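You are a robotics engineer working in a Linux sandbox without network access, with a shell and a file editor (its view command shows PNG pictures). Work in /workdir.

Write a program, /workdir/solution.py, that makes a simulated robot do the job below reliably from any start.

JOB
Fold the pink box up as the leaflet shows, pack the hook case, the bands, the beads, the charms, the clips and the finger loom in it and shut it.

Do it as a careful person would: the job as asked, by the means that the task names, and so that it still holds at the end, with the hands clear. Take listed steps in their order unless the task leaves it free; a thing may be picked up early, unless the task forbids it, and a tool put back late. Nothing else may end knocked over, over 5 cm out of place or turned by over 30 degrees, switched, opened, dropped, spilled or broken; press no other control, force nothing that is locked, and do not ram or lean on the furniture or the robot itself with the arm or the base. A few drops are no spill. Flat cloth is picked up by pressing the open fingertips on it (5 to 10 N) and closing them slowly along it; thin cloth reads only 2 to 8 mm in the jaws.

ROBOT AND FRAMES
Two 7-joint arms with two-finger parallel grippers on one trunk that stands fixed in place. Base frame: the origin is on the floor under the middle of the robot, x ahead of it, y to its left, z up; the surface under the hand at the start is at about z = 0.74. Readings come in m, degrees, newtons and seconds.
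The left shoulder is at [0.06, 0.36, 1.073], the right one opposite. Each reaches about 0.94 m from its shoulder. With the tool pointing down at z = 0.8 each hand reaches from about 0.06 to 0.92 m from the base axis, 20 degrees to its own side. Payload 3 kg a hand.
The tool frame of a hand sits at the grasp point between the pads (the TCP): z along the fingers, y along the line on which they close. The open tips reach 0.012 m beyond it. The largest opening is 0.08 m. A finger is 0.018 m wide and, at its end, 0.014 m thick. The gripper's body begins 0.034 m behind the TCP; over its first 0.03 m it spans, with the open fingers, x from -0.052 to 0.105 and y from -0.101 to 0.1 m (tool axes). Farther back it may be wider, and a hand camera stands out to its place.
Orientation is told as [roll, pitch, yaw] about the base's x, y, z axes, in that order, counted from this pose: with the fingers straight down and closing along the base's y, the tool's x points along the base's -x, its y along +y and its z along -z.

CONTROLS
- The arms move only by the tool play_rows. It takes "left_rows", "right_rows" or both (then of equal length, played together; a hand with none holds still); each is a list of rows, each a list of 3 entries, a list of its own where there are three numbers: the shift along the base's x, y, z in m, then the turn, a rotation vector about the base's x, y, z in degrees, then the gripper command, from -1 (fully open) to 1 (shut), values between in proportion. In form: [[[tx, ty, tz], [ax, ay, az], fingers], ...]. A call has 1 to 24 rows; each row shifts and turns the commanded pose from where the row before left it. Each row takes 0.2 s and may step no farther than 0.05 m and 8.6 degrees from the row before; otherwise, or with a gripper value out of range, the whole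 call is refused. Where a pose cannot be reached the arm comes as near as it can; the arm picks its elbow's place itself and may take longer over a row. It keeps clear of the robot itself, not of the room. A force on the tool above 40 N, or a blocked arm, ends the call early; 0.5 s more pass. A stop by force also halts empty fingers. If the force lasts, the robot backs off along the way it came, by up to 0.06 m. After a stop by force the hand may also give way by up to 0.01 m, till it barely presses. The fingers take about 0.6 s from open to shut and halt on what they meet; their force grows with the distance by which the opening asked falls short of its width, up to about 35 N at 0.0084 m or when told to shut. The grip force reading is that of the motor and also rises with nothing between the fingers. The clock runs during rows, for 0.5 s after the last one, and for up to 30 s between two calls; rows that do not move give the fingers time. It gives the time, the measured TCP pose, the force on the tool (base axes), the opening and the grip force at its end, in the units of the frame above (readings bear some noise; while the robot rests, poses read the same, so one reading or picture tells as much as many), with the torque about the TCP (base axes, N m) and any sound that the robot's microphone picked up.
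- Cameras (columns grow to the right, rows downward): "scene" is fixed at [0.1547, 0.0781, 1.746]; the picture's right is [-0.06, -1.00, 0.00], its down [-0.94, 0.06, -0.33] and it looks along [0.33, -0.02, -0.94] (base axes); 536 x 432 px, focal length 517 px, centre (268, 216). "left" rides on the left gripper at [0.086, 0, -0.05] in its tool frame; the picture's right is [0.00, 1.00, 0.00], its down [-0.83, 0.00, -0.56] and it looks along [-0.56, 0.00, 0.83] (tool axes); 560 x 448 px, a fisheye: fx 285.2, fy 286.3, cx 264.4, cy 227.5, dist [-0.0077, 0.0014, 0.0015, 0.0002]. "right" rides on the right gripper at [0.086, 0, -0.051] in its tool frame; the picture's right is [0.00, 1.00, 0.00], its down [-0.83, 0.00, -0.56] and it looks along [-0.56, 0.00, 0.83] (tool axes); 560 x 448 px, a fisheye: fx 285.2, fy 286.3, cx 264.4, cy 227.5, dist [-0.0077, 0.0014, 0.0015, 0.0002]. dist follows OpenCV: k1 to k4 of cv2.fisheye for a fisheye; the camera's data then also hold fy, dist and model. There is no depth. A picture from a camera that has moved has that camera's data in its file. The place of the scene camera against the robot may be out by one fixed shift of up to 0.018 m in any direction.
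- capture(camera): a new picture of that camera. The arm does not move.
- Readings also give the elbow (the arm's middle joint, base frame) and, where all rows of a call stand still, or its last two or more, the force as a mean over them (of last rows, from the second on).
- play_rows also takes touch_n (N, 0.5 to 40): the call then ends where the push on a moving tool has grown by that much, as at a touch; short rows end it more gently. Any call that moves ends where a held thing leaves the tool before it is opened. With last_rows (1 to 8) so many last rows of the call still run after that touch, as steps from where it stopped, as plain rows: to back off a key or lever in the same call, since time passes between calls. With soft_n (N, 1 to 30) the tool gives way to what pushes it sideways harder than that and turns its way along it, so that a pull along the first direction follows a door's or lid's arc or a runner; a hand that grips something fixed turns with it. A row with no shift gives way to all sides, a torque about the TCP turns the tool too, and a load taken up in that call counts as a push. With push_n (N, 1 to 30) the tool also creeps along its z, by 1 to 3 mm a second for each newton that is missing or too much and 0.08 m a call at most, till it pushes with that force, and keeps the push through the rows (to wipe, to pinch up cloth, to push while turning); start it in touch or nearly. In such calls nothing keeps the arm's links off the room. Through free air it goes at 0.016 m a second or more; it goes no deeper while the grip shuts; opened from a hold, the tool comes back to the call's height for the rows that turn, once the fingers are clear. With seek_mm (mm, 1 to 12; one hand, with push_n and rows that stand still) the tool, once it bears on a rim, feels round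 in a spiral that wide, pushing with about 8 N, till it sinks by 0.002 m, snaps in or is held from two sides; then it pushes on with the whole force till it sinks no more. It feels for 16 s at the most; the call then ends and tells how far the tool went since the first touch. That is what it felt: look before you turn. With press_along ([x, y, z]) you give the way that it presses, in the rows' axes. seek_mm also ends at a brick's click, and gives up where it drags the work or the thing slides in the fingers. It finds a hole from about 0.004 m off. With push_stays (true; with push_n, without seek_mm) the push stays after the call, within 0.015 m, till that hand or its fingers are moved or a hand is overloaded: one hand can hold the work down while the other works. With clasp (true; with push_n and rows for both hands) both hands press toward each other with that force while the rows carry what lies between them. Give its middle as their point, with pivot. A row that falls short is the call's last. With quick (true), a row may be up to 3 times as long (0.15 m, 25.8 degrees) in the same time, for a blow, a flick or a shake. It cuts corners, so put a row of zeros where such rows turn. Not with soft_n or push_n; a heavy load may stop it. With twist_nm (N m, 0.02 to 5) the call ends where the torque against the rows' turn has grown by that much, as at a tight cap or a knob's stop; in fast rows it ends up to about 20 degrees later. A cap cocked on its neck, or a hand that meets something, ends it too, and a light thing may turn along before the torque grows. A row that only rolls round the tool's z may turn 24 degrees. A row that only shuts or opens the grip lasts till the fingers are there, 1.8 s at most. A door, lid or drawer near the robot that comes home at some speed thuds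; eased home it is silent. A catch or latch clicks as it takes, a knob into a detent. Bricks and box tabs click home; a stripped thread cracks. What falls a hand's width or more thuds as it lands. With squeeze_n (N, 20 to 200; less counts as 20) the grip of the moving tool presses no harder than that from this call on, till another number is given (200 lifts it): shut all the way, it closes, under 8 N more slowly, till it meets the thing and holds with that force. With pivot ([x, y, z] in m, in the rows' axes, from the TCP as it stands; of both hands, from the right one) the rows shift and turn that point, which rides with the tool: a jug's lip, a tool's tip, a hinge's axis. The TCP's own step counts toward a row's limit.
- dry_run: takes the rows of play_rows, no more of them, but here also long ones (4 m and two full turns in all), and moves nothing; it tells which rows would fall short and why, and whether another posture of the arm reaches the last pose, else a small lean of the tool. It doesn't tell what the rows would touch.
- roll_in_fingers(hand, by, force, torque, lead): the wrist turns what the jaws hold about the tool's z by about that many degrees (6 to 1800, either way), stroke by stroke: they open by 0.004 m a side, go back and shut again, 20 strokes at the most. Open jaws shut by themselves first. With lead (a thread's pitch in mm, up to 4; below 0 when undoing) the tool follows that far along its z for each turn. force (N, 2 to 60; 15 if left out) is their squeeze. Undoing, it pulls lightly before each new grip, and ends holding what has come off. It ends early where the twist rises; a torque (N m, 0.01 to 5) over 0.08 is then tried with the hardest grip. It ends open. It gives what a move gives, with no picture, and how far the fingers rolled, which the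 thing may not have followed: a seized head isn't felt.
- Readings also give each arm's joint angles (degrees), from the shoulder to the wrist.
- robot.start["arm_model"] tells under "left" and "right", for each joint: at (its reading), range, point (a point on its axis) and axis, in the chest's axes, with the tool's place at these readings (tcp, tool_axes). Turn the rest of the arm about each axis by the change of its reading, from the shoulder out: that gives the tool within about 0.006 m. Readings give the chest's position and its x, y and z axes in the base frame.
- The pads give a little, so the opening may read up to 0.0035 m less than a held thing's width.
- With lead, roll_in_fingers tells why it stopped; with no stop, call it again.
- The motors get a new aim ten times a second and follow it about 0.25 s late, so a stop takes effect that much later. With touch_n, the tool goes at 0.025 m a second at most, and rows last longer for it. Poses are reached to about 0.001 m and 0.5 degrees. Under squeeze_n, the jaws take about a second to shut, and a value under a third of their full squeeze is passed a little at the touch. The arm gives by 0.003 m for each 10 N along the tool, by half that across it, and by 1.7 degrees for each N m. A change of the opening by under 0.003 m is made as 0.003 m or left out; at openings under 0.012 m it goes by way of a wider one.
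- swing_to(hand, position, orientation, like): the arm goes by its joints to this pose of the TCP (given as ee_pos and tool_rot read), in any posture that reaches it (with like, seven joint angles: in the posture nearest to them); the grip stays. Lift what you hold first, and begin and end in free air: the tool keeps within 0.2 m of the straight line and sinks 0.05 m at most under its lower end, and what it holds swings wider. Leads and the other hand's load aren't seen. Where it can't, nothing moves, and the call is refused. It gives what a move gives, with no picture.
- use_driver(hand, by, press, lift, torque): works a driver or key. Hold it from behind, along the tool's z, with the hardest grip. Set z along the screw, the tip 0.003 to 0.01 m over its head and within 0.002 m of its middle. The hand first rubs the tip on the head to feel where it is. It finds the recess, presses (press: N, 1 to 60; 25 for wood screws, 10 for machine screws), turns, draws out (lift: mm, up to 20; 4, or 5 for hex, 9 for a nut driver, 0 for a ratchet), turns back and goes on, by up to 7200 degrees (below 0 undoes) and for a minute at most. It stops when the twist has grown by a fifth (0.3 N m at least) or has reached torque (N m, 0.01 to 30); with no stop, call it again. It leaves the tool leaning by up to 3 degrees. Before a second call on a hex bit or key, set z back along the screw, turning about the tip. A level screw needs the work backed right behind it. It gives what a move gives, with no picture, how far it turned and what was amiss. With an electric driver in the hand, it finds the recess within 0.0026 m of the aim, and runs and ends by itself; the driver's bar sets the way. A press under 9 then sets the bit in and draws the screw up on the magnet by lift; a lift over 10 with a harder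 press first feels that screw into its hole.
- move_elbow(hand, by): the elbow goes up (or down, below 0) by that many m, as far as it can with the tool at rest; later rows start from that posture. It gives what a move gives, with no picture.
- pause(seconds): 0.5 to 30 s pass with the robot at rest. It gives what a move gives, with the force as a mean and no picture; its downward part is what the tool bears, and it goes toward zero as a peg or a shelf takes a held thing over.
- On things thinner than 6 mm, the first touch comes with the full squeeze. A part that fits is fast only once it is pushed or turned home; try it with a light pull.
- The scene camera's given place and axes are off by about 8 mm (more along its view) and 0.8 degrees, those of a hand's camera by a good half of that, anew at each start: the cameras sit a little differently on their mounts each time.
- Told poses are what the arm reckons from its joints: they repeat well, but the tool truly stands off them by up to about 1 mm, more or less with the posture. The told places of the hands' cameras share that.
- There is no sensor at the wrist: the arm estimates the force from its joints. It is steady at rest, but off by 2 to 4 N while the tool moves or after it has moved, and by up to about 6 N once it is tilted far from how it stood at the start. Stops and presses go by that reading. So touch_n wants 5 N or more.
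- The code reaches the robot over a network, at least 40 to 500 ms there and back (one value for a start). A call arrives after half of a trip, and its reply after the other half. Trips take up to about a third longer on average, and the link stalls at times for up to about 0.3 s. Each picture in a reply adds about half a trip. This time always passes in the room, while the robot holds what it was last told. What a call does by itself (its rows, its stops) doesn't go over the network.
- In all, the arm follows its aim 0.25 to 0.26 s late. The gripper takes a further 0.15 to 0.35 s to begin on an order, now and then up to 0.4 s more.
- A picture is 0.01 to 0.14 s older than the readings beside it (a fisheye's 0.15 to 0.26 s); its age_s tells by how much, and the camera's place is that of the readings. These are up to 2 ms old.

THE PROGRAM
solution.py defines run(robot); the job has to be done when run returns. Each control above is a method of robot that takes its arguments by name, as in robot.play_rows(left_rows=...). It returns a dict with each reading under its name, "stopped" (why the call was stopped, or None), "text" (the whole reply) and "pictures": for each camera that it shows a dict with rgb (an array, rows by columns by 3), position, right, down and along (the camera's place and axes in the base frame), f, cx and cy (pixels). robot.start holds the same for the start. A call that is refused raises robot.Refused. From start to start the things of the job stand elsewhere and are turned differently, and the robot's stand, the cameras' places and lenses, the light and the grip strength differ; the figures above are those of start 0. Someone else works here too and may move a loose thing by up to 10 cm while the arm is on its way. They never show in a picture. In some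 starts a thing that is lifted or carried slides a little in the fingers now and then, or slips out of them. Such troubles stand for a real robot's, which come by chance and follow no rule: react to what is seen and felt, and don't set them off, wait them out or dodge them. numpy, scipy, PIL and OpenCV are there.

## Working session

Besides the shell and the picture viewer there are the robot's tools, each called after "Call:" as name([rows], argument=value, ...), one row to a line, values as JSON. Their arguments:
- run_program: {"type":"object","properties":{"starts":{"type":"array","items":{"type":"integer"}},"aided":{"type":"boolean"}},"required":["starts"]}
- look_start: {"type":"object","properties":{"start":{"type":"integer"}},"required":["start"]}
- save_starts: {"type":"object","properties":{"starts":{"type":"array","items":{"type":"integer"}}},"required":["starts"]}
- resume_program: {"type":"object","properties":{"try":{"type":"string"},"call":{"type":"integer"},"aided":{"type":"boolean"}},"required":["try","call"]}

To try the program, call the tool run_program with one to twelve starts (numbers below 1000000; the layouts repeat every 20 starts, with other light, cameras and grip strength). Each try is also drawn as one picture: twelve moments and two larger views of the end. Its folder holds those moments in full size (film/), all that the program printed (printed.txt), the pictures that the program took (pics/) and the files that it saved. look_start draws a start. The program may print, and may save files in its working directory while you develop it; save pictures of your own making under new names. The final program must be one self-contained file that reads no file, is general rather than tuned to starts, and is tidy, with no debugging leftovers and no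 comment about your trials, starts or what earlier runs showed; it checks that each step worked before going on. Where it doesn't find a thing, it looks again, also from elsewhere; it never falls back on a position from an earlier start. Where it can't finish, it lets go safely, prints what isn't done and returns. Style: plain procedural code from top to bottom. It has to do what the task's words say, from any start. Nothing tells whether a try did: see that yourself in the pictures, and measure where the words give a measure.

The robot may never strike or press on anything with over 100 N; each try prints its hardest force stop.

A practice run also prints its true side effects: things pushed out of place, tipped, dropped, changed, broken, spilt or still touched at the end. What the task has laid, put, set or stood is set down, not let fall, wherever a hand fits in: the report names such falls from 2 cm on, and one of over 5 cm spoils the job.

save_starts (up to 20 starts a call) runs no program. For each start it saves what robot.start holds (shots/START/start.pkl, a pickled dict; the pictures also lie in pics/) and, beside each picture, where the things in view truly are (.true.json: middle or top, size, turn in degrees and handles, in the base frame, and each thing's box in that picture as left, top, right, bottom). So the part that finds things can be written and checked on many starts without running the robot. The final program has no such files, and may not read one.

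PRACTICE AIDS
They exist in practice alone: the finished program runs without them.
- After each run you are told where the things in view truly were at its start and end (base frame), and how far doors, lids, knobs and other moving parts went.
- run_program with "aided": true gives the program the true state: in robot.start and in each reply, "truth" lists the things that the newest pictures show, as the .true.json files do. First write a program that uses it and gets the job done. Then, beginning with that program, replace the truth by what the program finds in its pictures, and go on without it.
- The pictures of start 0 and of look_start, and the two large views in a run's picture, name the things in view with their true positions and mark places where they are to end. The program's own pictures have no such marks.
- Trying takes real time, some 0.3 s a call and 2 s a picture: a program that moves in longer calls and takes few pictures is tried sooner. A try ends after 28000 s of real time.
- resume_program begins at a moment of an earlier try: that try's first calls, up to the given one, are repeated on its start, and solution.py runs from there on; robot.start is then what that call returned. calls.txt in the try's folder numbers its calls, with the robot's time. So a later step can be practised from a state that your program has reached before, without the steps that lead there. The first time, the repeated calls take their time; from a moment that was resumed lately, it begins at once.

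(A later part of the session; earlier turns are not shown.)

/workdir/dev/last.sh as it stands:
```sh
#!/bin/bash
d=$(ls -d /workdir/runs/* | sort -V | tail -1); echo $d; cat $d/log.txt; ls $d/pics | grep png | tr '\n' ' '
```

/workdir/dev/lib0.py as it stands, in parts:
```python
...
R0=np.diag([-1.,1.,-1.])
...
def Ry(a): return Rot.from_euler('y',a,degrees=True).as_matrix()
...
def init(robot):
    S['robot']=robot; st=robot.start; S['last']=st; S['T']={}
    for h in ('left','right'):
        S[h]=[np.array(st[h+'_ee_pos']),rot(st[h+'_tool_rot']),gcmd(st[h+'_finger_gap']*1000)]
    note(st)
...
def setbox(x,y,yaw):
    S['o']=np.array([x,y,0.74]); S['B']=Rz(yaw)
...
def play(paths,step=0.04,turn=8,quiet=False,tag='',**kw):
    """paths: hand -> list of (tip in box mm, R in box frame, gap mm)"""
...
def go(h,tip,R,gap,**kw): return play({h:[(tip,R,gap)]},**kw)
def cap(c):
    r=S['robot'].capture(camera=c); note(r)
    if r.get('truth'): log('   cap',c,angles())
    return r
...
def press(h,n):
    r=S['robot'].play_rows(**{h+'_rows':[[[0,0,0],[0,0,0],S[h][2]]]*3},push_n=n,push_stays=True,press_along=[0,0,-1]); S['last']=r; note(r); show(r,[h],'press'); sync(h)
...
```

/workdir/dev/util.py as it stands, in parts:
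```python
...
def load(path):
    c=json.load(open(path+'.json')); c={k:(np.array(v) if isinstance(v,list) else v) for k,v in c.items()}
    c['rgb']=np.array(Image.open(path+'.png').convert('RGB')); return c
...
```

Call:
resume_program(try="runs/016_start0", call=3, aided=true)

```text
start 0: the program ran to its end; ended at 105 s after 52 calls; force stops 0; side effects: kit box is still touched; picture: runs/017_start0/film.png
truly, at the start (base frame, m): pink box middle [0.547, -0.035, 0.741], turned -3.0 degrees; hook case middle [0.468, -0.328, 0.748], turned 177.0 degrees; pink box inside top [0.547, -0.034, 0.743], turned -3.0 degrees; bands middle [0.43, 0.358, 0.75], turned -51.0 degrees; beads middle [0.73, 0.337, 0.75], turned 147.0 degrees; charms middle [0.5, 0.336, 0.75], turned 171.0 degrees; clips middle [0.497, -0.255, 0.748], turned -115.0 degrees; finger loom middle [0.58, -0.271, 0.751], turned -18.0 degrees; pink box wall top middle [0.54, -0.157, 0.741], turned to -0.0 degrees (shut 90.0, open 0.0); pink box inner wall middle [0.538, -0.184, 0.741], turned to 0.0 degrees (shut 90.0, open 0.0); pink box front wall middle [0.541, -0.13, 0.741], turned to -0.0 degrees (shut 90.0, open 0.0); pink box lid flap middle [0.563, 0.235, 0.741], turned to 0.0 degrees (shut 90.0, open 0.0); pink box left front ear middle [0.436, -0.126, 0.741], turned to -0.0 degrees (shut 90.0, open 0.0); pink box right front ear middle [0.646, -0.139, 0.741], turned to -0.0 degrees (shut 90.0, open 0.0); pink box lid middle [0.558, 0.15, 0.741], turned to 0.0 degrees (shut 90.0, open 0.0); pink box left side middle [0.442, -0.029, 0.741], turned to -0.0 degrees (shut 90.0, open 0.0)
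truly, at the end (base frame, m): pink box middle [0.546, -0.038, 0.741], turned -4.0 degrees; hook case middle [0.468, -0.328, 0.748], turned 177.0 degrees; pink box inside top [0.546, -0.037, 0.743], turned -4.0 degrees; bands middle [0.43, 0.358, 0.75], turned -51.0 degrees; beads middle [0.73, 0.337, 0.75], turned 147.0 degrees; charms middle [0.5, 0.336, 0.75], turned 171.0 degrees; clips middle [0.497, -0.255, 0.748], turned -115.0 degrees; finger loom middle [0.58, -0.271, 0.751], turned -18.0 degrees; pink box right side middle [0.65, -0.045, 0.742], turned to 0.0 degrees (shut 90.0, open 0.0); pink box left side middle [0.441, -0.032, 0.742], turned to 0.2 degrees (shut 90.0, open 0.0); pink box right back ear middle [0.656, 0.05, 0.742], turned to 0.2 degrees (shut 90.0, open 0.0); pink box back wall middle [0.551, 0.057, 0.741], turned to 0.1 degrees (shut 90.0, open 0.0); pink box front wall middle [0.54, -0.134, 0.742], turned to 0.0 degrees (shut 90.0, open 0.0); pink box right front ear middle [0.644, -0.142, 0.742], turned to 0.1 degrees (shut 90.0, open 0.0); pink box left back ear middle [0.447, 0.063, 0.742], turned to 0.2 degrees (shut 90.0, open 0.0); pink box left front ear middle [0.435, -0.129, 0.742], turned to 0.0 degrees (shut 90.0, open 0.0)
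truly, parts that move: pink box wall top turns from 90 (shut) to 0 (open) degrees: -0 at the start, -0 to -0 on the way, -0 at the end; pink box inner wall turns from 90 (shut) to 0 (open) degrees: 0 at the start, 0 to 0 on the way, 0 at the end; pink box front wall turns from 90 (shut) to 0 (open) degrees: -0 at the start, -0 to -0 on the way, 0 at the end; pink box lid flap turns from 90 (shut) to 0 (open) degrees: 0 at the start, 0 to 0 on the way, 0 at the end; pink box left front ear turns from 90 (shut) to 0 (open) degrees: -0 at the start, -0 to -0 on the way, 0 at the end; pink box right front ear turns from 90 (shut) to 0 (open) degrees: -0 at the start, -0 to 0.1 on the way, 0.1 at the end; pink box lid turns from 90 (shut) to 0 (open) degrees: 0 at the start, 0 to 0 on the way, 0 at the end; pink box left side turns from 90 (shut) to 0 (open) degrees: -0 at the start, -0 to 0.2 on the way, 0.2 at the end
```

```bash
cd /workdir; dev/last.sh
```

```text
/workdir/runs/017_start0
[2]  l tip[-35.3  -0.6  12.9] F[-0.2  1.3  0.1] gap 69.7/0.1   | box [0. 0. 1.] -3.0 0
[3]  l tip[-34.7   0.2   6.2] F[-1.2  1.   4.5] gap 69.7/0.3   | box [0. 0. 1.] -3.0 0
[4] press l tip[-34.4  -0.1   5.9] F[-3.9  7.7 28.8] gap 69.7/0.4   | box [ 0.1 -1.   1. ] -3.0 0
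[8] z=-2.5 r tip[136.9  -0.5  -0.6] F[11.8  1.3  1.5] gap 0.0/27.0   | box [ 0.1 -1.   1. ] -3.0 0
[11] z=-1.5 r tip[136.8   0.1   0. ] F[10.9  0.5 -0.6] gap 0.0/26.8  risi=0.9 | box [ 0.1 -1.   1. ] -3.0 0
[14] z=-1 r tip[136.7   0.4   0.5] F[11.2  1.9  0.2] gap 0.0/26.9  risi=1.6 | box [ 0.1 -2.   1. ] -3.0 0
[17] z=-0.5 r tip[136.5   0.6   1. ] F[13.3  1.4 -0.8] gap 0.0/27.2  risi=1.8 | box [ 0.1 -2.   1. ] -4.0 0
[20] z=0 r tip[136.3   1.1   1.8] F[14.3  0.  -1.6] gap 0.0/27.5  risi=2.5 | box [-0.9 -2.1  1. ] -4.0 0
[23] z=0.5 r tip[136.    1.1   1.6] F[14.2 -0.7 -1.1] gap 0.0/27.2  risi=1.7 | box [-0.9 -2.1  1. ] -4.0 0
[26] z=1 r tip[135.9   1.4   2.4] F[14.   1.  -1.1] gap 0.0/27.3  risi=2.7 | box [-0.8 -3.1  1. ] -4.0 0
[29] z=1.5 r tip[130.3   2.1   2.2] F[ 1.8 -2.8  0.5] gap 0.0/26.9   | box [-0.8 -3.1  1. ] -4.0 0
[34] z=-0.5 r tip[88.1  1.   2. ] F[17.3  1.4  3.4] gap 79.7/0.3   | box [-0.8 -3.1  1. ] -4.0 0
[37] z=0.5 r tip[87.8  1.   2.2] F[16.8 -0.6  1.5] gap 79.7/0.5   | box [-0.8 -3.1  1. ] -4.0 0
[40] z=1 r tip[87.5  0.8  2.1] F[17.7 -0.5 -1.7] gap 79.7/0.2   | box [-0.8 -3.1  1. ] -4.0 0
[43] z=1.5 r tip[87.3  0.6  2. ] F[18.4 -0.9 -1.5] gap 79.4/0.2   | box [-0.8 -3.1  1. ] -4.0 0
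[46] z=2 r tip[87.2  0.6  2.3] F[21.  -1.8 -4.2] gap 79.7/0.4   | box [-0.8 -3.1  1. ] -4.0 0
[49] z=2.5 r tip[87.1  0.7  2.2] F[19.8 -1.8 -3.2] gap 79.7/0.2   | box [-0.8 -3.1  1. ] -4.0 0
[52] z=3 r tip[86.8  0.6  2.4] F[22.3 -0.9 -4.4] gap 79.7/0.7   | box [-0.8 -3.1  1. ] -4.0 0
[3.0, 0.0, 86.5]ls: cannot access '/workdir/runs/017_start0/pics': No such file or directory
```

```bash
cd /workdir; ls; ls runs; cat dev/lib0.py; cat dev/mk.sh; cat dev/last.sh; cat dev/util.py
```

```text
dev
pics
runs
shots
solution.py
start0
view
002_start1
003_start2
004_start0
005_start0
006_start0
007_start0
008_start0
009_start0
010_start0
011_start0
012_start0
013_start0
014_start0
015_start0
016_start0
017_start0
import numpy as np, json, os, pickle
from scipy.spatial.transform import Rotation as Rot
np.set_printoptions(precision=1,suppress=True,linewidth=200)
R0=np.diag([-1.,1.,-1.])
def rot(rpy): return Rot.from_euler('xyz',rpy,degrees=True).as_matrix()@R0
def Rx(a): return Rot.from_euler('x',a,degrees=True).as_matrix()
def Ry(a): return Rot.from_euler('y',a,degrees=True).as_matrix()
def Rz(a): return Rot.from_euler('z',a,degrees=True).as_matrix()
S={}
_f=open('log.txt','w')
def log(*a): print(*a,file=_f,flush=True)
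def init(robot):
    S['robot']=robot; st=robot.start; S['last']=st; S['T']={}
    for h in ('left','right'):
        S[h]=[np.array(st[h+'_ee_pos']),rot(st[h+'_tool_rot']),gcmd(st[h+'_finger_gap']*1000)]
    note(st)
def gcmd(gap): return float(np.clip(1-gap/40,-1,1))
def note(r):
    S['new']=[]
    for t in r.get('truth',[]): S['T'][t['name']]=t; S['new'].append(t['name'])
def setbox(x,y,yaw):
    S['o']=np.array([x,y,0.74]); S['B']=Rz(yaw)
def W(p): return S['o']+S['B']@np.array(p,float)/1000
def L(p): return S['B'].T@(np.array(p)-S['o'])*1000
def angles():
    b=S['T']['pink box']
    return ' '.join(f"{''.join(w[:2] for w in n[9:].split())}={S['T'][n]['now']:.1f}" for n in sorted(S['new']) if abs(S['T'][n].get('now',0))>0.45)+f" | box {L(b['centre'])} {b['yaw']} {b['tilt']}"
def show(r,hs,tag=''):
    s=tag
    for h in hs:
        R=S['B'].T@rot(r[h+'_tool_rot'])
        s+=f" {h[0]} tip{L(np.array(r[h+'_ee_pos'])+0.012*rot(r[h+'_tool_rot'])[:,2])} F{S['B'].T@np.array(r[h+'_wrist_force'])} gap {r[h+'_finger_gap']*1000:.1f}/{r[h+'_gripper_force']}"
    extra=[l for l in r['text'].split('\n') if not l.startswith(('left_','right_','chest','time','left joints','right joints','stops so far'))]
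    log(f"[{S['robot']._n}]",s,[e[:200] for e in extra] or '', angles() if r.get('truth') else '')
def sync(h):
    r=S['last']; S[h][0]=np.array(r[h+'_ee_pos']); S[h][1]=rot(r[h+'_tool_rot'])
def play(paths,step=0.04,turn=8,quiet=False,tag='',**kw):
    """paths: hand -> list of (tip in box mm, R in box frame, gap mm)"""
    hs=list(paths); n=len(paths[hs[0]]); rows={h:[] for h in hs}
    for i in range(n):
        seg={}; k=1
        for h in hs:
            tip,Rb,gap=paths[h][i]; R=S['B']@Rb; p=W(tip)-0.012*R[:,2]
            d=p-S[h][0]; rv=Rot.from_matrix(R@S[h][1].T).as_rotvec(degrees=True)
            k=max(k,int(np.ceil(np.linalg.norm(d)/step)),int(np.ceil(np.linalg.norm(rv)/turn)))
            seg[h]=(d,rv,gcmd(gap)); S[h]=[p,R,gcmd(gap)]
        for h in hs:
            d,rv,g=seg[h]; rows[h]+=[[[float(v) for v in d/k],[float(v) for v in rv/k],g]]*k
    for i in range(0,len(rows[hs[0]]),24):
        r=S['robot'].play_rows(**{h+'_rows':rows[h][i:i+24] for h in hs},**kw)
        S['last']=r; note(r)
        if r['stopped']:
            for h in hs: sync(h)
            break
    if not quiet: show(r,hs,tag)
    return r
def go(h,tip,R,gap,**kw): return play({h:[(tip,R,gap)]},**kw)
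def cap(c):
    r=S['robot'].capture(camera=c); note(r)
    if r.get('truth'): log('   cap',c,angles())
    return r
def pause(s,hs=('left','right')):
    r=S['robot'].pause(seconds=s); S['last']=r; note(r); show(r,hs,'pause'); return r
def P(s,a,d,pre,tau=0,y=0,H=81.4,r=47.2,dz=0):
    t=np.radians(a); R=Ry(s*tau)@R0; u=np.radians(tau)
    if a<=90: c=np.array([H+r*np.cos(t)+1.5*np.sin(t),1.5+r*np.sin(t)-1.5*np.cos(t)-d])
    else: c=np.array([H+(r-d)*np.cos(t)+1.5*np.sin(t),1.5+(r-d)*np.sin(t)-1.5*np.cos(t)])
    c=c+9.5*np.array([np.cos(u),-np.sin(u)])+[-pre,dz]
    return ([s*c[0],y,c[1]],R,0)
def press(h,n):
    r=S['robot'].play_rows(**{h+'_rows':[[[0,0,0],[0,0,0],S[h][2]]]*3},push_n=n,push_stays=True,press_along=[0,0,-1]); S['last']=r; note(r); show(r,[h],'press'); sync(h)
def truebox():
    b=S['T']['pink box']; setbox(b['centre'][0],b['centre'][1],b['yaw'])
#!/bin/bash
cat /workdir/dev/lib0.py - > /workdir/solution.py
#!/bin/bash
d=$(ls -d /workdir/runs/* | sort -V | tail -1); echo $d; cat $d/log.txt; ls $d/pics | grep png | tr '\n' ' '
import numpy as np, json, cv2
from PIL import Image
def load(path):
    c=json.load(open(path+'.json')); c={k:(np.array(v) if isinstance(v,list) else v) for k,v in c.items()}
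    c['rgb']=np.array(Image.open(path+'.png').convert('RGB')); return c
def project(c,P):
    d=np.asarray(P,float)-c['position']
    x,y,z=d@c['right'],d@c['down'],d@c['along']
    if c.get('model')=='fisheye':
        r=np.hypot(x,y)+1e-12; th=np.arctan2(r,z); k=c['dist']
        td=th*(1+k[0]*th**2+k[1]*th**4+k[2]*th**6+k[3]*th**8)
        return np.stack([c['f']*td*x/r+c['cx'],c['fy']*td*y/r+c['cy']],-1)
    return np.stack([c['f']*x/z+c['cx'],c['f']*y/z+c['cy']],-1)
def rectify(c,o,yaw,xr,yr,res,z):
    a=np.radians(yaw); ex=np.array([np.cos(a),np.sin(a),0]); ey=np.array([-np.sin(a),np.cos(a),0])
    X,Y=np.meshgrid(np.arange(xr[1],xr[0],-res),np.arange(yr[1],yr[0],-res),indexing='ij')
    P=np.array([o[0],o[1],z])+X[...,None]*ex+Y[...,None]*ey
    uv=project(c,P).astype(np.float32)
    return cv2.remap(c['rgb'],uv[...,0],uv[...,1],cv2.INTER_CUBIC)
```

View /workdir/start0/pics/000_scene.png

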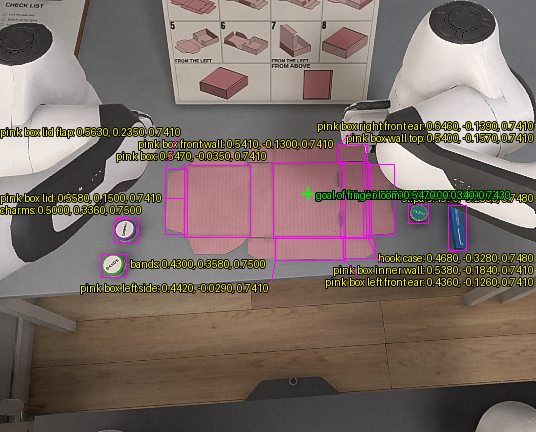

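```bash
cd /workdir; ls view; cat runs/012_start0/log.txt | cut -c1-260 | head -80; cat solution.py | tail -40
```

```text
a.png
sheet_left0.png
sheet_left1.png
sheet_right0.png
sheet_right1.png
sheet_scene0.png
sheet_scene1.png
[2]  l tip[  0.  303.   10.3] F[ 1.9 -0.3  0. ] gap 0.0/27.2  lifl=1.4 | box [1.  0.1 2. ] -3.0 0
[3]  l tip[  0.4 301.6   0.8] F[1.9 0.4 0.5] gap 0.0/26.9  lifl=1.4 | box [1.  0.1 2. ] -3.0 0
[4]  l tip[ -0.1 301.7   0.2] F[-0.9  1.4  4.7] gap 0.0/27.1  lifl=1.4 | box [1.  0.1 2. ] -3.0 0
[5]  l tip[  1.  299.    0.1] F[-0.8  7.3  4.1] gap 0.0/27.5  lifl=1.2 | box [1.  0.1 2. ] -3.0 0
[6]  l tip[  1.  298.8   0.1] F[-0.  17.3  4.3] gap 0.0/27.4  lifl=1.2 | box [1.  0.1 2. ] -3.0 0
[7]  l tip[  1.  298.8   0.2] F[ 2.6 15.   0.1] gap 0.0/27.6  lifl=1.5 | box [1.  0.1 2. ] -3.0 0
[8]  l tip[  0.5 298.7   2.1] F[ 1.2 14.1 -0.3] gap 0.0/27.2  lifl=4.4 | box [1.  0.1 2. ] -3.0 0
[9]  l tip[  0.8 298.6   3.9] F[ 1.9 13.9 -0.6] gap 0.0/27.5  lifl=7.6 | box [1.  0.1 2. ] -3.0 0
[10]  l tip[  0.6 298.3   5.8] F[ 3.  13.5 -0.7] gap 0.0/27.2  lifl=11.4 | box [1.  0.1 2. ] -3.0 0
[11]  l tip[  0.5 297.6   7.7] F[ 2.3 11.8 -1.7] gap 0.0/27.2  lifl=14.8 | box [1.  0.1 2. ] -3.0 0
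[12]  l tip[  0.7 296.8  10.5] F[ 1.5 13.8 -2. ] gap 0.0/27.2  lifl=19.7 | box [2.  0.1 2. ] -3.0 0
[13]  l tip[  0.4 296.2  11.1] F[ 0.3 20.2  0.6] gap 0.0/27.0  lifl=21.3 | box [2.  0.1 2. ] -3.0 0
[14]  l tip[  1.2 291.9  12.9] F[ 1.6 19.7  5.9] gap 0.0/26.9  lifl=30.9 | box [ 2.1 -1.9  2. ] -3.0 0
[15]  l tip[  1.8 290.2  14.7] F[-2.2 26.8 11.1] gap 0.0/27.3  lifl=34.2 | box [ 2.1 -1.9  2. ] -4.0 0
[16]  l tip[  2.3 285.   15.8] F[ 1.9 16.8  9. ] gap 0.0/27.3  lifl=44.9 | box [ 2.2 -2.9  2. ] -4.0 0
[17]  l tip[  3.  280.5  15.1] F[ 2.1  3.3 -0.6] gap 0.0/0.0  lifl=43.4 | box [ 1.4 -6.9  2. ] -4.0 0
[18]  l tip[  2.6 276.5  14.9] F[ 1.9  2.8 -1.1] gap 0.0/0.0  lifl=43.3 | box [  0.7 -11.    1. ] -4.0 0
[19]  l tip[  2.8 272.6  14.4] F[ 1.3  2.  -1.8] gap 0.0/0.1  lifl=43.4 | box [  0.9 -15.    1. ] -4.0 0
[20]  l tip[  3.1 270.4  14.1] F[ 1.5  2.3 -1.2] gap 0.0/0.1  lifl=42.6 | box [  0.1 -18.    1. ] -4.0 0
   cap left lifl=42.6 | box [  0.1 -18.    2. ] -4.0 0
[22]  l tip[  2.8 307.9  16.4] F[ 0.6  1.  -2.3] gap 0.0/0.1  lifl=20.8 | box [  0. -17.   1.] -4.0 0
[23] pause l tip[  2.8 307.9  16.2] F[ 0.7  1.  -2.3] gap 0.0/0.1  lifl=20.8 | box [  0. -17.   1.] -4.0 0
            d,rv,g=seg[h]; rows[h]+=[[[float(v) for v in d/k],[float(v) for v in rv/k],g]]*k
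    for i in range(0,len(rows[hs[0]]),24):
        r=S['robot'].play_rows(**{h+'_rows':rows[h][i:i+24] for h in hs},**kw)
        S['last']=r; note(r)
        if r['stopped']:
            for h in hs: sync(h)
            break
    if not quiet: show(r,hs,tag)
    return r
def go(h,tip,R,gap,**kw): return play({h:[(tip,R,gap)]},**kw)
def cap(c):
    r=S['robot'].capture(camera=c); note(r)
    if r.get('truth'): log('   cap',c,angles())
    return r
def pause(s,hs=('left','right')):
    r=S['robot'].pause(seconds=s); S['last']=r; note(r); show(r,hs,'pause'); return r
def P(s,a,d,pre,tau=0,y=0,H=81.4,r=47.2,dz=0):
    t=np.radians(a); R=Ry(s*tau)@R0; u=np.radians(tau)
    if a<=90: c=np.array([H+r*np.cos(t)+1.5*np.sin(t),1.5+r*np.sin(t)-1.5*np.cos(t)-d])
    else: c=np.array([H+(r-d)*np.cos(t)+1.5*np.sin(t),1.5+(r-d)*np.sin(t)-1.5*np.cos(t)])
    c=c+9.5*np.array([np.cos(u),-np.sin(u)])+[-pre,dz]
    return ([s*c[0],y,c[1]],R,0)
def press(h,n):
    r=S['robot'].play_rows(**{h+'_rows':[[[0,0,0],[0,0,0],S[h][2]]]*3},push_n=n,push_stays=True,press_along=[0,0,-1]); S['last']=r; note(r); show(r,[h],'press'); sync(h)
def truebox():
    b=S['T']['pink box']; setbox(b['centre'][0],b['centre'][1],b['yaw'])
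def run(robot):
    init(robot); setbox(0.547,-0.035,-3.4)
    RA=Ry(-20)@R0
    go('left',[-35,0,12],RA,70); go('left',[-35,0,6.5],RA,70,step=0.002); press('left',28)
    def probe(R,gap,xc,zs):
        go('right',[xc+6,0,30],R,gap,quiet=True)
        go('right',[xc+3,0,5],R,gap,quiet=True)
        for z in zs:
            play({'right':[([xc+3,0,z+2],R,gap),([xc+3,0,z],R,gap),([xc+3,0,z],R,gap)]},step=0.002,quiet=True)
            play({'right':[([xc-3,0,z],R,gap)]*3},step=0.001,tag=f'z={z}')
            play({'right':[([xc+3,0,z],R,gap)]},step=0.002,quiet=True)
    probe(R0,0,137,[-2.5,-1.5,-1,-0.5,0,0.5,1,1.5])
    probe(Ry(2.3)@Rz(90)@R0,80,88.6,[-0.5,0.5,1,1.5,2,2.5,3])
    log(S['last']['right_tool_rot'])
```

```bash
cd /workdir; ls pics runs/002_start1/pics runs/003_start2/pics runs/004_start0/pics | head -60; cat shots/0/pics/000_scene.true.json | python3 -c "
import json,sys
for t in json.load(sys.stdin): print(t)"
```

```text
pics:

runs/002_start1/pics:
000_left.json
000_left.png
000_right.json
000_right.png
000_scene.json
000_scene.png

runs/003_start2/pics:
000_left.json
000_left.png
000_right.json
000_right.png
000_scene.json
000_scene.png
004_right.json
004_right.png
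006_right.json
006_right.png
008_right.json
008_right.png
010_right.json
010_right.png
013_right.json
013_right.png
015_right.json
015_right.png
018_right.json
018_right.png
020_right.json
020_right.png
021_scene.json
021_scene.png

runs/004_start0/pics:
000_left.json
000_left.png
000_right.json
000_right.png
000_scene.json
000_scene.png
012_right.json
012_right.png
014_left.json
014_left.png
015_scene.json
015_scene.png
030_right.json
030_right.png
time_s
things
```

```bash
cd /workdir; cat shots/0/pics/000_scene.true.json | python3 -c "
import json,sys
for t in json.load(sys.stdin)['things']: print(t)"; python3 - <<'E'
from PIL import Image
ims=[Image.open(f'runs/003_start2/pics/{n}_right.png') for n in ('004','006','008','010','013','015')]
W=Image.new('RGB',(560*3,448*2))
for i,m in enumerate(ims): W.paste(m,((i%3)*560,(i//3)*448))
W.save('view/leaf.png')
E
```

```text
{'name': 'pink box', 'centre': [0.547, -0.035, 0.741], 'size': [0.163, 0.143, 0.003], 'yaw': -3.0, 'tilt': 0, 'foot_top_z': [0.74, 0.743], 'box': [273, 163, 345, 238]}
{'name': 'hook case', 'centre': [0.468, -0.328, 0.748], 'size': [0.1, 0.02, 0.017], 'yaw': 177.0, 'tilt': 0, 'foot_top_z': [0.74, 0.757], 'box': [448, 205, 466, 250]}
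{'name': 'pink box inside', 'top': [0.547, -0.034, 0.743], 'size': [0.136, 0.106], 'yaw': -3.0}
{'name': 'bands', 'centre': [0.43, 0.358, 0.75], 'size': [0.043, 0.043, 0.021], 'yaw': -51.0, 'tilt': 0, 'foot_top_z': [0.74, 0.761], 'box': [101, 254, 126, 277]}
{'name': 'beads', 'centre': [0.73, 0.337, 0.75], 'size': [0.043, 0.043, 0.021], 'yaw': 147.0, 'tilt': 0, 'foot_top_z': [0.74, 0.761]}
{'name': 'charms', 'centre': [0.5, 0.336, 0.75], 'size': [0.043, 0.043, 0.021], 'yaw': 171.0, 'tilt': 0, 'foot_top_z': [0.74, 0.761], 'box': [114, 219, 138, 242]}
{'name': 'clips', 'centre': [0.497, -0.255, 0.748], 'size': [0.036, 0.036, 0.017], 'yaw': -115.0, 'tilt': 0, 'foot_top_z': [0.74, 0.757], 'box': [408, 204, 428, 223]}
{'name': 'finger loom', 'centre': [0.58, -0.271, 0.751], 'size': [0.052, 0.026, 0.023], 'yaw': -18.0, 'tilt': 0, 'foot_top_z': [0.74, 0.763]}
{'name': 'pink box wall top', 'centre': [0.54, -0.157, 0.741], 'moves': 'turns', 'axis': [-1.0, 0.06, 0.0], 'pivot': [0.54, -0.154, 0.741], 'now': -0.0, 'shut_open': [90.0, 0.0], 'box': [363, 164, 371, 235]}
{'name': 'pink box inner wall', 'centre': [0.538, -0.184, 0.741], 'handles': [[0.537, -0.199, 0.741]], 'moves': 'turns', 'axis': [-1.0, 0.06, 0.0], 'pivot': [0.54, -0.161, 0.741], 'now': 0.0, 'shut_open': [90.0, 0.0], 'box': [366, 164, 394, 235]}
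{'name': 'pink box front wall', 'centre': [0.541, -0.13, 0.741], 'moves': 'turns', 'axis': [-1.0, 0.06, 0.0], 'pivot': [0.543, -0.107, 0.741], 'now': -0.0, 'shut_open': [90.0, 0.0], 'box': [340, 162, 369, 237]}
{'name': 'pink box lid flap', 'centre': [0.563, 0.235, 0.741], 'handles': [[0.564, 0.247, 0.741]], 'moves': 'turns', 'axis': [1.0, -0.06, 0.0], 'pivot': [0.562, 0.216, 0.741], 'now': 0.0, 'shut_open': [90.0, 0.0], 'box': [165, 169, 187, 234]}
{'name': 'pink box left front ear', 'centre': [0.436, -0.126, 0.741], 'handles': [[0.445, -0.15, 0.741]], 'moves': 'turns', 'axis': [-1.0, 0.06, 0.0], 'pivot': [0.437, -0.097, 0.741], 'now': -0.0, 'shut_open': [90.0, 0.0], 'box': [343, 238, 374, 258]}
{'name': 'pink box right front ear', 'centre': [0.646, -0.139, 0.741], 'handles': [[0.64, -0.161, 0.741]], 'moves': 'turns', 'axis': [-1.0, 0.06, 0.0], 'pivot': [0.649, -0.11, 0.741], 'now': -0.0, 'shut_open': [90.0, 0.0], 'box': [338, 144, 367, 162]}
{'name': 'pink box lid', 'centre': [0.558, 0.15, 0.741], 'moves': 'turns', 'axis': [1.0, -0.06, 0.0], 'pivot': [0.554, 0.083, 0.741], 'now': 0.0, 'shut_open': [90.0, 0.0], 'box': [184, 165, 250, 237]}
{'name': 'pink box left side', 'centre': [0.442, -0.029, 0.741], 'moves': 'turns', 'axis': [0.06, 1.0, 0.0], 'pivot': [0.466, -0.031, 0.741], 'now': -0.0, 'shut_open': [90.0, 0.0], 'box': [275, 236, 345, 260]}
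```

View /workdir/view/leaf.png

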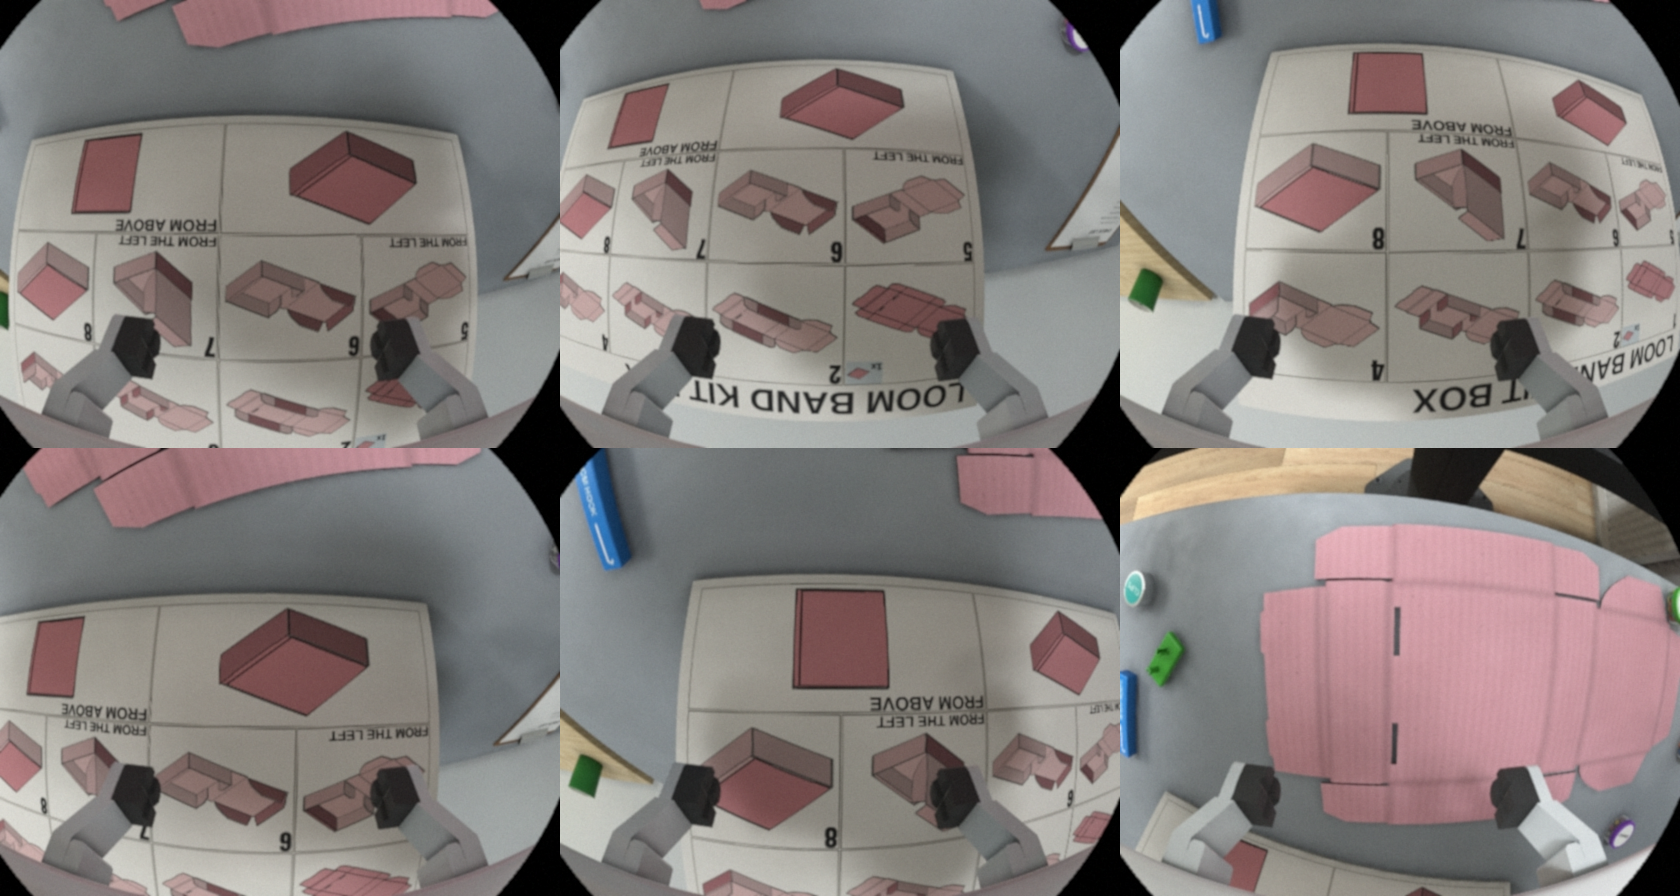

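```bash
cd /workdir; cat >> dev/lib0.py <<'E'
def U(s,a,phi,d,pre,y=0,H=81.4,r=47.2):
    t=np.radians(a); f=np.radians(phi)
    c=np.array([H+r*np.cos(t)-1.5*np.sin(t),1.5+r*np.sin(t)+1.5*np.cos(t)])
    c=c-d*np.array([-np.sin(f),np.cos(f)])+9*np.array([np.cos(f),np.sin(f)])-pre*np.array([np.cos(t),np.sin(t)])
    return ([s*c[0],y,c[1]],Ry(-s*phi)@R0,0)
E
dev/mk.sh <<'E'
def run(robot):
    init(robot); setbox(0.547,-0.035,-3.4)
    RA=Ry(-25)@R0
    go('left',[-50,0,14],RA,70); go('left',[-50,0,7],RA,70,step=0.002); press('left',28)
    t,R,g=U(1,0,5,4,-4)
    go('right',np.add(t,[3,0,30]),R,0,quiet=True); go('right',np.add(t,[0,0,5]),R,0)
    go('right',t,R,0,step=0.002)
    play({'right':[U(1,0,5,4,6)]},step=0.002)
    for a in (3,6,9,12,15,18,21):
        play({'right':[U(1,a,min(a+3,18),4,6)]},step=0.002,tag=f'a={a}')
    play({'right':[U(1,21,18,4,-8)]},step=0.003,tag='rel')
    cap('right')
E
```

```text
(no output)
```

Call:
run_program(starts=[0], aided=true)

```text
start 0: the program ran to its end; ended at 25 s after 16 calls; force stops 0; side effects: kit box is still touched; picture: runs/018_start0/film.png
truly, at the start (base frame, m): pink box middle [0.547, -0.035, 0.741], turned -3.0 degrees; hook case middle [0.468, -0.328, 0.748], turned 177.0 degrees; pink box inside top [0.547, -0.034, 0.743], turned -3.0 degrees; bands middle [0.43, 0.358, 0.75], turned -51.0 degrees; beads middle [0.73, 0.337, 0.75], turned 147.0 degrees; charms middle [0.5, 0.336, 0.75], turned 171.0 degrees; clips middle [0.497, -0.255, 0.748], turned -115.0 degrees; finger loom middle [0.58, -0.271, 0.751], turned -18.0 degrees; pink box wall top middle [0.54, -0.157, 0.741], turned to -0.0 degrees (shut 90.0, open 0.0); pink box inner wall middle [0.538, -0.184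, 0.741], turned to 0.0 degrees (shut 90.0, open 0.0); pink box front wall middle [0.541, -0.13, 0.741], turned to -0.0 degrees (shut 90.0, open 0.0); pink box lid flap middle [0.563, 0.235, 0.741], turned to 0.0 degrees (shut 90.0, open 0.0); pink box left front ear middle [0.436, -0.126, 0.741], turned to -0.0 degrees (shut 90.0, open 0.0); pink box right front ear middle [0.646, -0.139, 0.741], turned to -0.0 degrees (shut 90.0, open 0.0); pink box lid middle [0.558, 0.15, 0.741], turned to 0.0 degrees (shut 90.0, open 0.0); pink box left side middle [0.442, -0.029, 0.741], turned to -0.0 degrees (shut 90.0, open 0.0)
truly, at the end (base frame, m): pink box middle [0.547, -0.037, 0.741], turned -4.0 degrees; hook case middle [0.468, -0.328, 0.748], turned 177.0 degrees; pink box inside top [0.547, -0.035, 0.743], turned -4.0 degrees; bands middle [0.43, 0.358, 0.75], turned -51.0 degrees; beads middle [0.73, 0.337, 0.75], turned 147.0 degrees; charms middle [0.5, 0.336, 0.75], turned 171.0 degrees; clips middle [0.497, -0.255, 0.748], turned -115.0 degrees; finger loom middle [0.58, -0.271, 0.751], turned -18.0 degrees; pink box right side middle [0.652, -0.043, 0.742], turned to 0.0 degrees (shut 90.0, open 0.0); pink box left side middle [0.442, -0.03, 0.741], turned to 0.1 degrees (shut 90.0, open 0.0); pink box right back ear middle [0.657, 0.051, 0.742], turned to 0.0 degrees (shut 90.0, open 0.0); pink box left back ear middle [0.448, 0.064, 0.742], turned to 0.1 degrees (shut 90.0, open 0.0); pink box right front ear middle [0.645, -0.14, 0.742], turned to -0.0 degrees (shut 90.0, open 0.0); pink box back wall middle [0.552, 0.058, 0.741], turned to 0.1 degrees (shut 90.0, open 0.0); pink box left front ear middle [0.436, -0.127, 0.742], turned to 0.0 degrees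 (shut 90.0, open 0.0); pink box front wall middle [0.541, -0.132, 0.742], turned to 0.0 degrees (shut 90.0, open 0.0)
truly, parts that move: pink box wall top turns from 90 (shut) to 0 (open) degrees: -0 at the start, -0 to -0 on the way, -0 at the end; pink box inner wall turns from 90 (shut) to 0 (open) degrees: 0 at the start, 0 to 0 on the way, -0 at the end; pink box front wall turns from 90 (shut) to 0 (open) degrees: -0 at the start, -0 to -0 on the way, 0 at the end; pink box lid flap turns from 90 (shut) to 0 (open) degrees: 0 at the start, 0 to 0 on the way, 0 at the end; pink box left front ear turns from 90 (shut) to 0 (open) degrees: -0 at the start, -0 to -0 on the way, 0 at the end; pink box right front ear turns from 90 (shut) to 0 (open) degrees: -0 at the start, -0 to -0 on the way, -0 at the end; pink box lid turns from 90 (shut) to 0 (open) degrees: 0 at the start, 0 to 0 on the way, 0 at the end; pink box left side turns from 90 (shut) to 0 (open) degrees: -0 at the start, -0 to 0.1 on the way, 0.1 at the end
```

```bash
cd /workdir; dev/last.sh
```

```text
/workdir/runs/018_start0
[2]  l tip[-50.5   1.1  14.1] F[0.5 0.8 0. ] gap 69.9/0.1   | box [0. 0. 1.] -3.0 0
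[3]  l tip[-51.2   0.7   7.1] F[0.2 0.1 0.8] gap 69.9/0.0   | box [0. 0. 1.] -3.0 0
[4] press l tip[-50.8   0.4   6.3] F[-3.9  7.8 28.1] gap 69.9/0.0   | box [0. 0. 1.] -3.0 0
[6]  r tip[142.3   0.3   5.4] F[ 1.1 -0.3 -0.2] gap 0.0/27.1   | box [ 0.1 -1.   1. ] -3.0 0
[7]  r tip[142.2   0.1   0.1] F[ 1.9 -1.7  0.2] gap 0.0/27.1   | box [ 0.1 -1.   1. ] -3.0 0
[8]  r tip[137.1  -0.1   2. ] F[11.4  1.  -0.9] gap 0.0/26.6  risi=2.0 | box [ 0.1 -1.   1. ] -3.0 0
[9] a=3 r tip[136.7  -0.8   3.5] F[11.  -0.2 -1.8] gap 0.0/26.8  risi=3.8 | box [ 0.1 -1.   1. ] -4.0 0
[10] a=6 r tip[136.4  -0.9   6.6] F[ 9.7 -0.3 -3.3] gap 0.0/27.0  risi=6.7 | box [ 0.1 -1.   1. ] -4.0 0
[11] a=9 r tip[136.2  -1.2   8.8] F[11.   1.6 -2.8] gap 0.0/27.6  risi=8.9 | box [ 0.1 -1.   1. ] -4.0 0
[12] a=12 r tip[135.4  -1.6  11.6] F[10.1  0.9 -3.2] gap 0.0/27.3  risi=11.3 | box [ 0.1 -2.   1. ] -4.0 0
[13] a=15 r tip[131.3  -0.5  13. ] F[ 2.1 -1.  -2.4] gap 0.0/27.5 ['the right forearm leant on something, up to 9 N']  | box [-0.9 -2.1  1. ] -4.0 0
[14] a=18 r tip[130.3  -0.2  15.2] F[ 2.3  0.2 -3.4] gap 0.0/27.7   | box [-0.9 -2.1  1. ] -4.0 0
[15] a=21 r tip[129.6  -0.2  17.3] F[ 1.6  0.5 -2.3] gap 0.0/27.4   | box [ 0.1 -2.   1. ] -4.0 0
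[16] rel r tip[142.8  -0.8  21.7] F[-0.1  0.2 -0.6] gap 0.0/27.5   | box [ 0.1 -2.   1. ] -4.0 0
   cap right  | box [ 0.1 -2.   1. ] -4.0 0
000_left.png 000_right.png 000_scene.png 020_right.png 
```

```bash
cd /workdir; ls runs/018_start0/film; python3 -c "
from PIL import Image
import glob
f=sorted(glob.glob('runs/018_start0/film/*'))
print(Image.open(f[0]).size)
import pickle
s=pickle.load(open('shots/0/start.pkl','rb'))
print(s.keys()); print(s['arm_model']['right'])"
```

```text
00_0s.png
01_0s.png
02_6s.png
03_6s.png
04_12s.png
05_12s.png
06_17s.png
07_17s.png
08_22s.png
09_22s.png
10_25s.png
11_25s.png
(640, 400)
dict_keys(['stopped', 'text', 'time', 'left_ee_pos', 'left_tool_rot', 'left_wrist_force', 'left_wrist_torque', 'left_finger_gap', 'left_gripper_force', 'left_joint angles', 'left_elbow', 'right_ee_pos', 'right_tool_rot', 'right_wrist_force', 'right_wrist_torque', 'right_finger_gap', 'right_gripper_force', 'right_joint angles', 'right_elbow', 'chest position', 'chest axes', 'pictures', 'arm_model'])
{'at': [18.57, -1.72, 4.02, 131.56, 0.08, 50.31, 22.64], 'range': [[-164.0, 164.0], [-99.0, 99.0], [-164.0, 164.0], [6.0, 174.0], [-164.0, 164.0], [-33.0, 179.0], [-209.0, 119.0]], 'point': [[0.06, -0.36, 0.0], [0.06, -0.36, 0.0], [0.051, -0.363, 0.3159], [0.1271, -0.3313, 0.3183], [0.4483, -0.1981, 0.1357], [0.4483, -0.1981, 0.1357], [0.5294, -0.1646, 0.0284]], 'axis': [[0.0, 0.0, 1.0], [-0.3185, 0.9479, 0.0], [-0.0285, -0.0096, 0.9995], [-0.3842, 0.9233, -0.0021], [0.7094, 0.2937, -0.6407], [-0.3834, 0.9236, -0.001], [-0.002, -0.002, -1.0]], 'slides': [False, False, False, False, False, False, False], 'tcp': [0.5292, -0.1648, -0.0716], 'tool_axes': [[-1.0, 0.0017, 0.002], [0.0017, 1.0, -0.002], [-0.002, -0.002, -1.0]]}
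```

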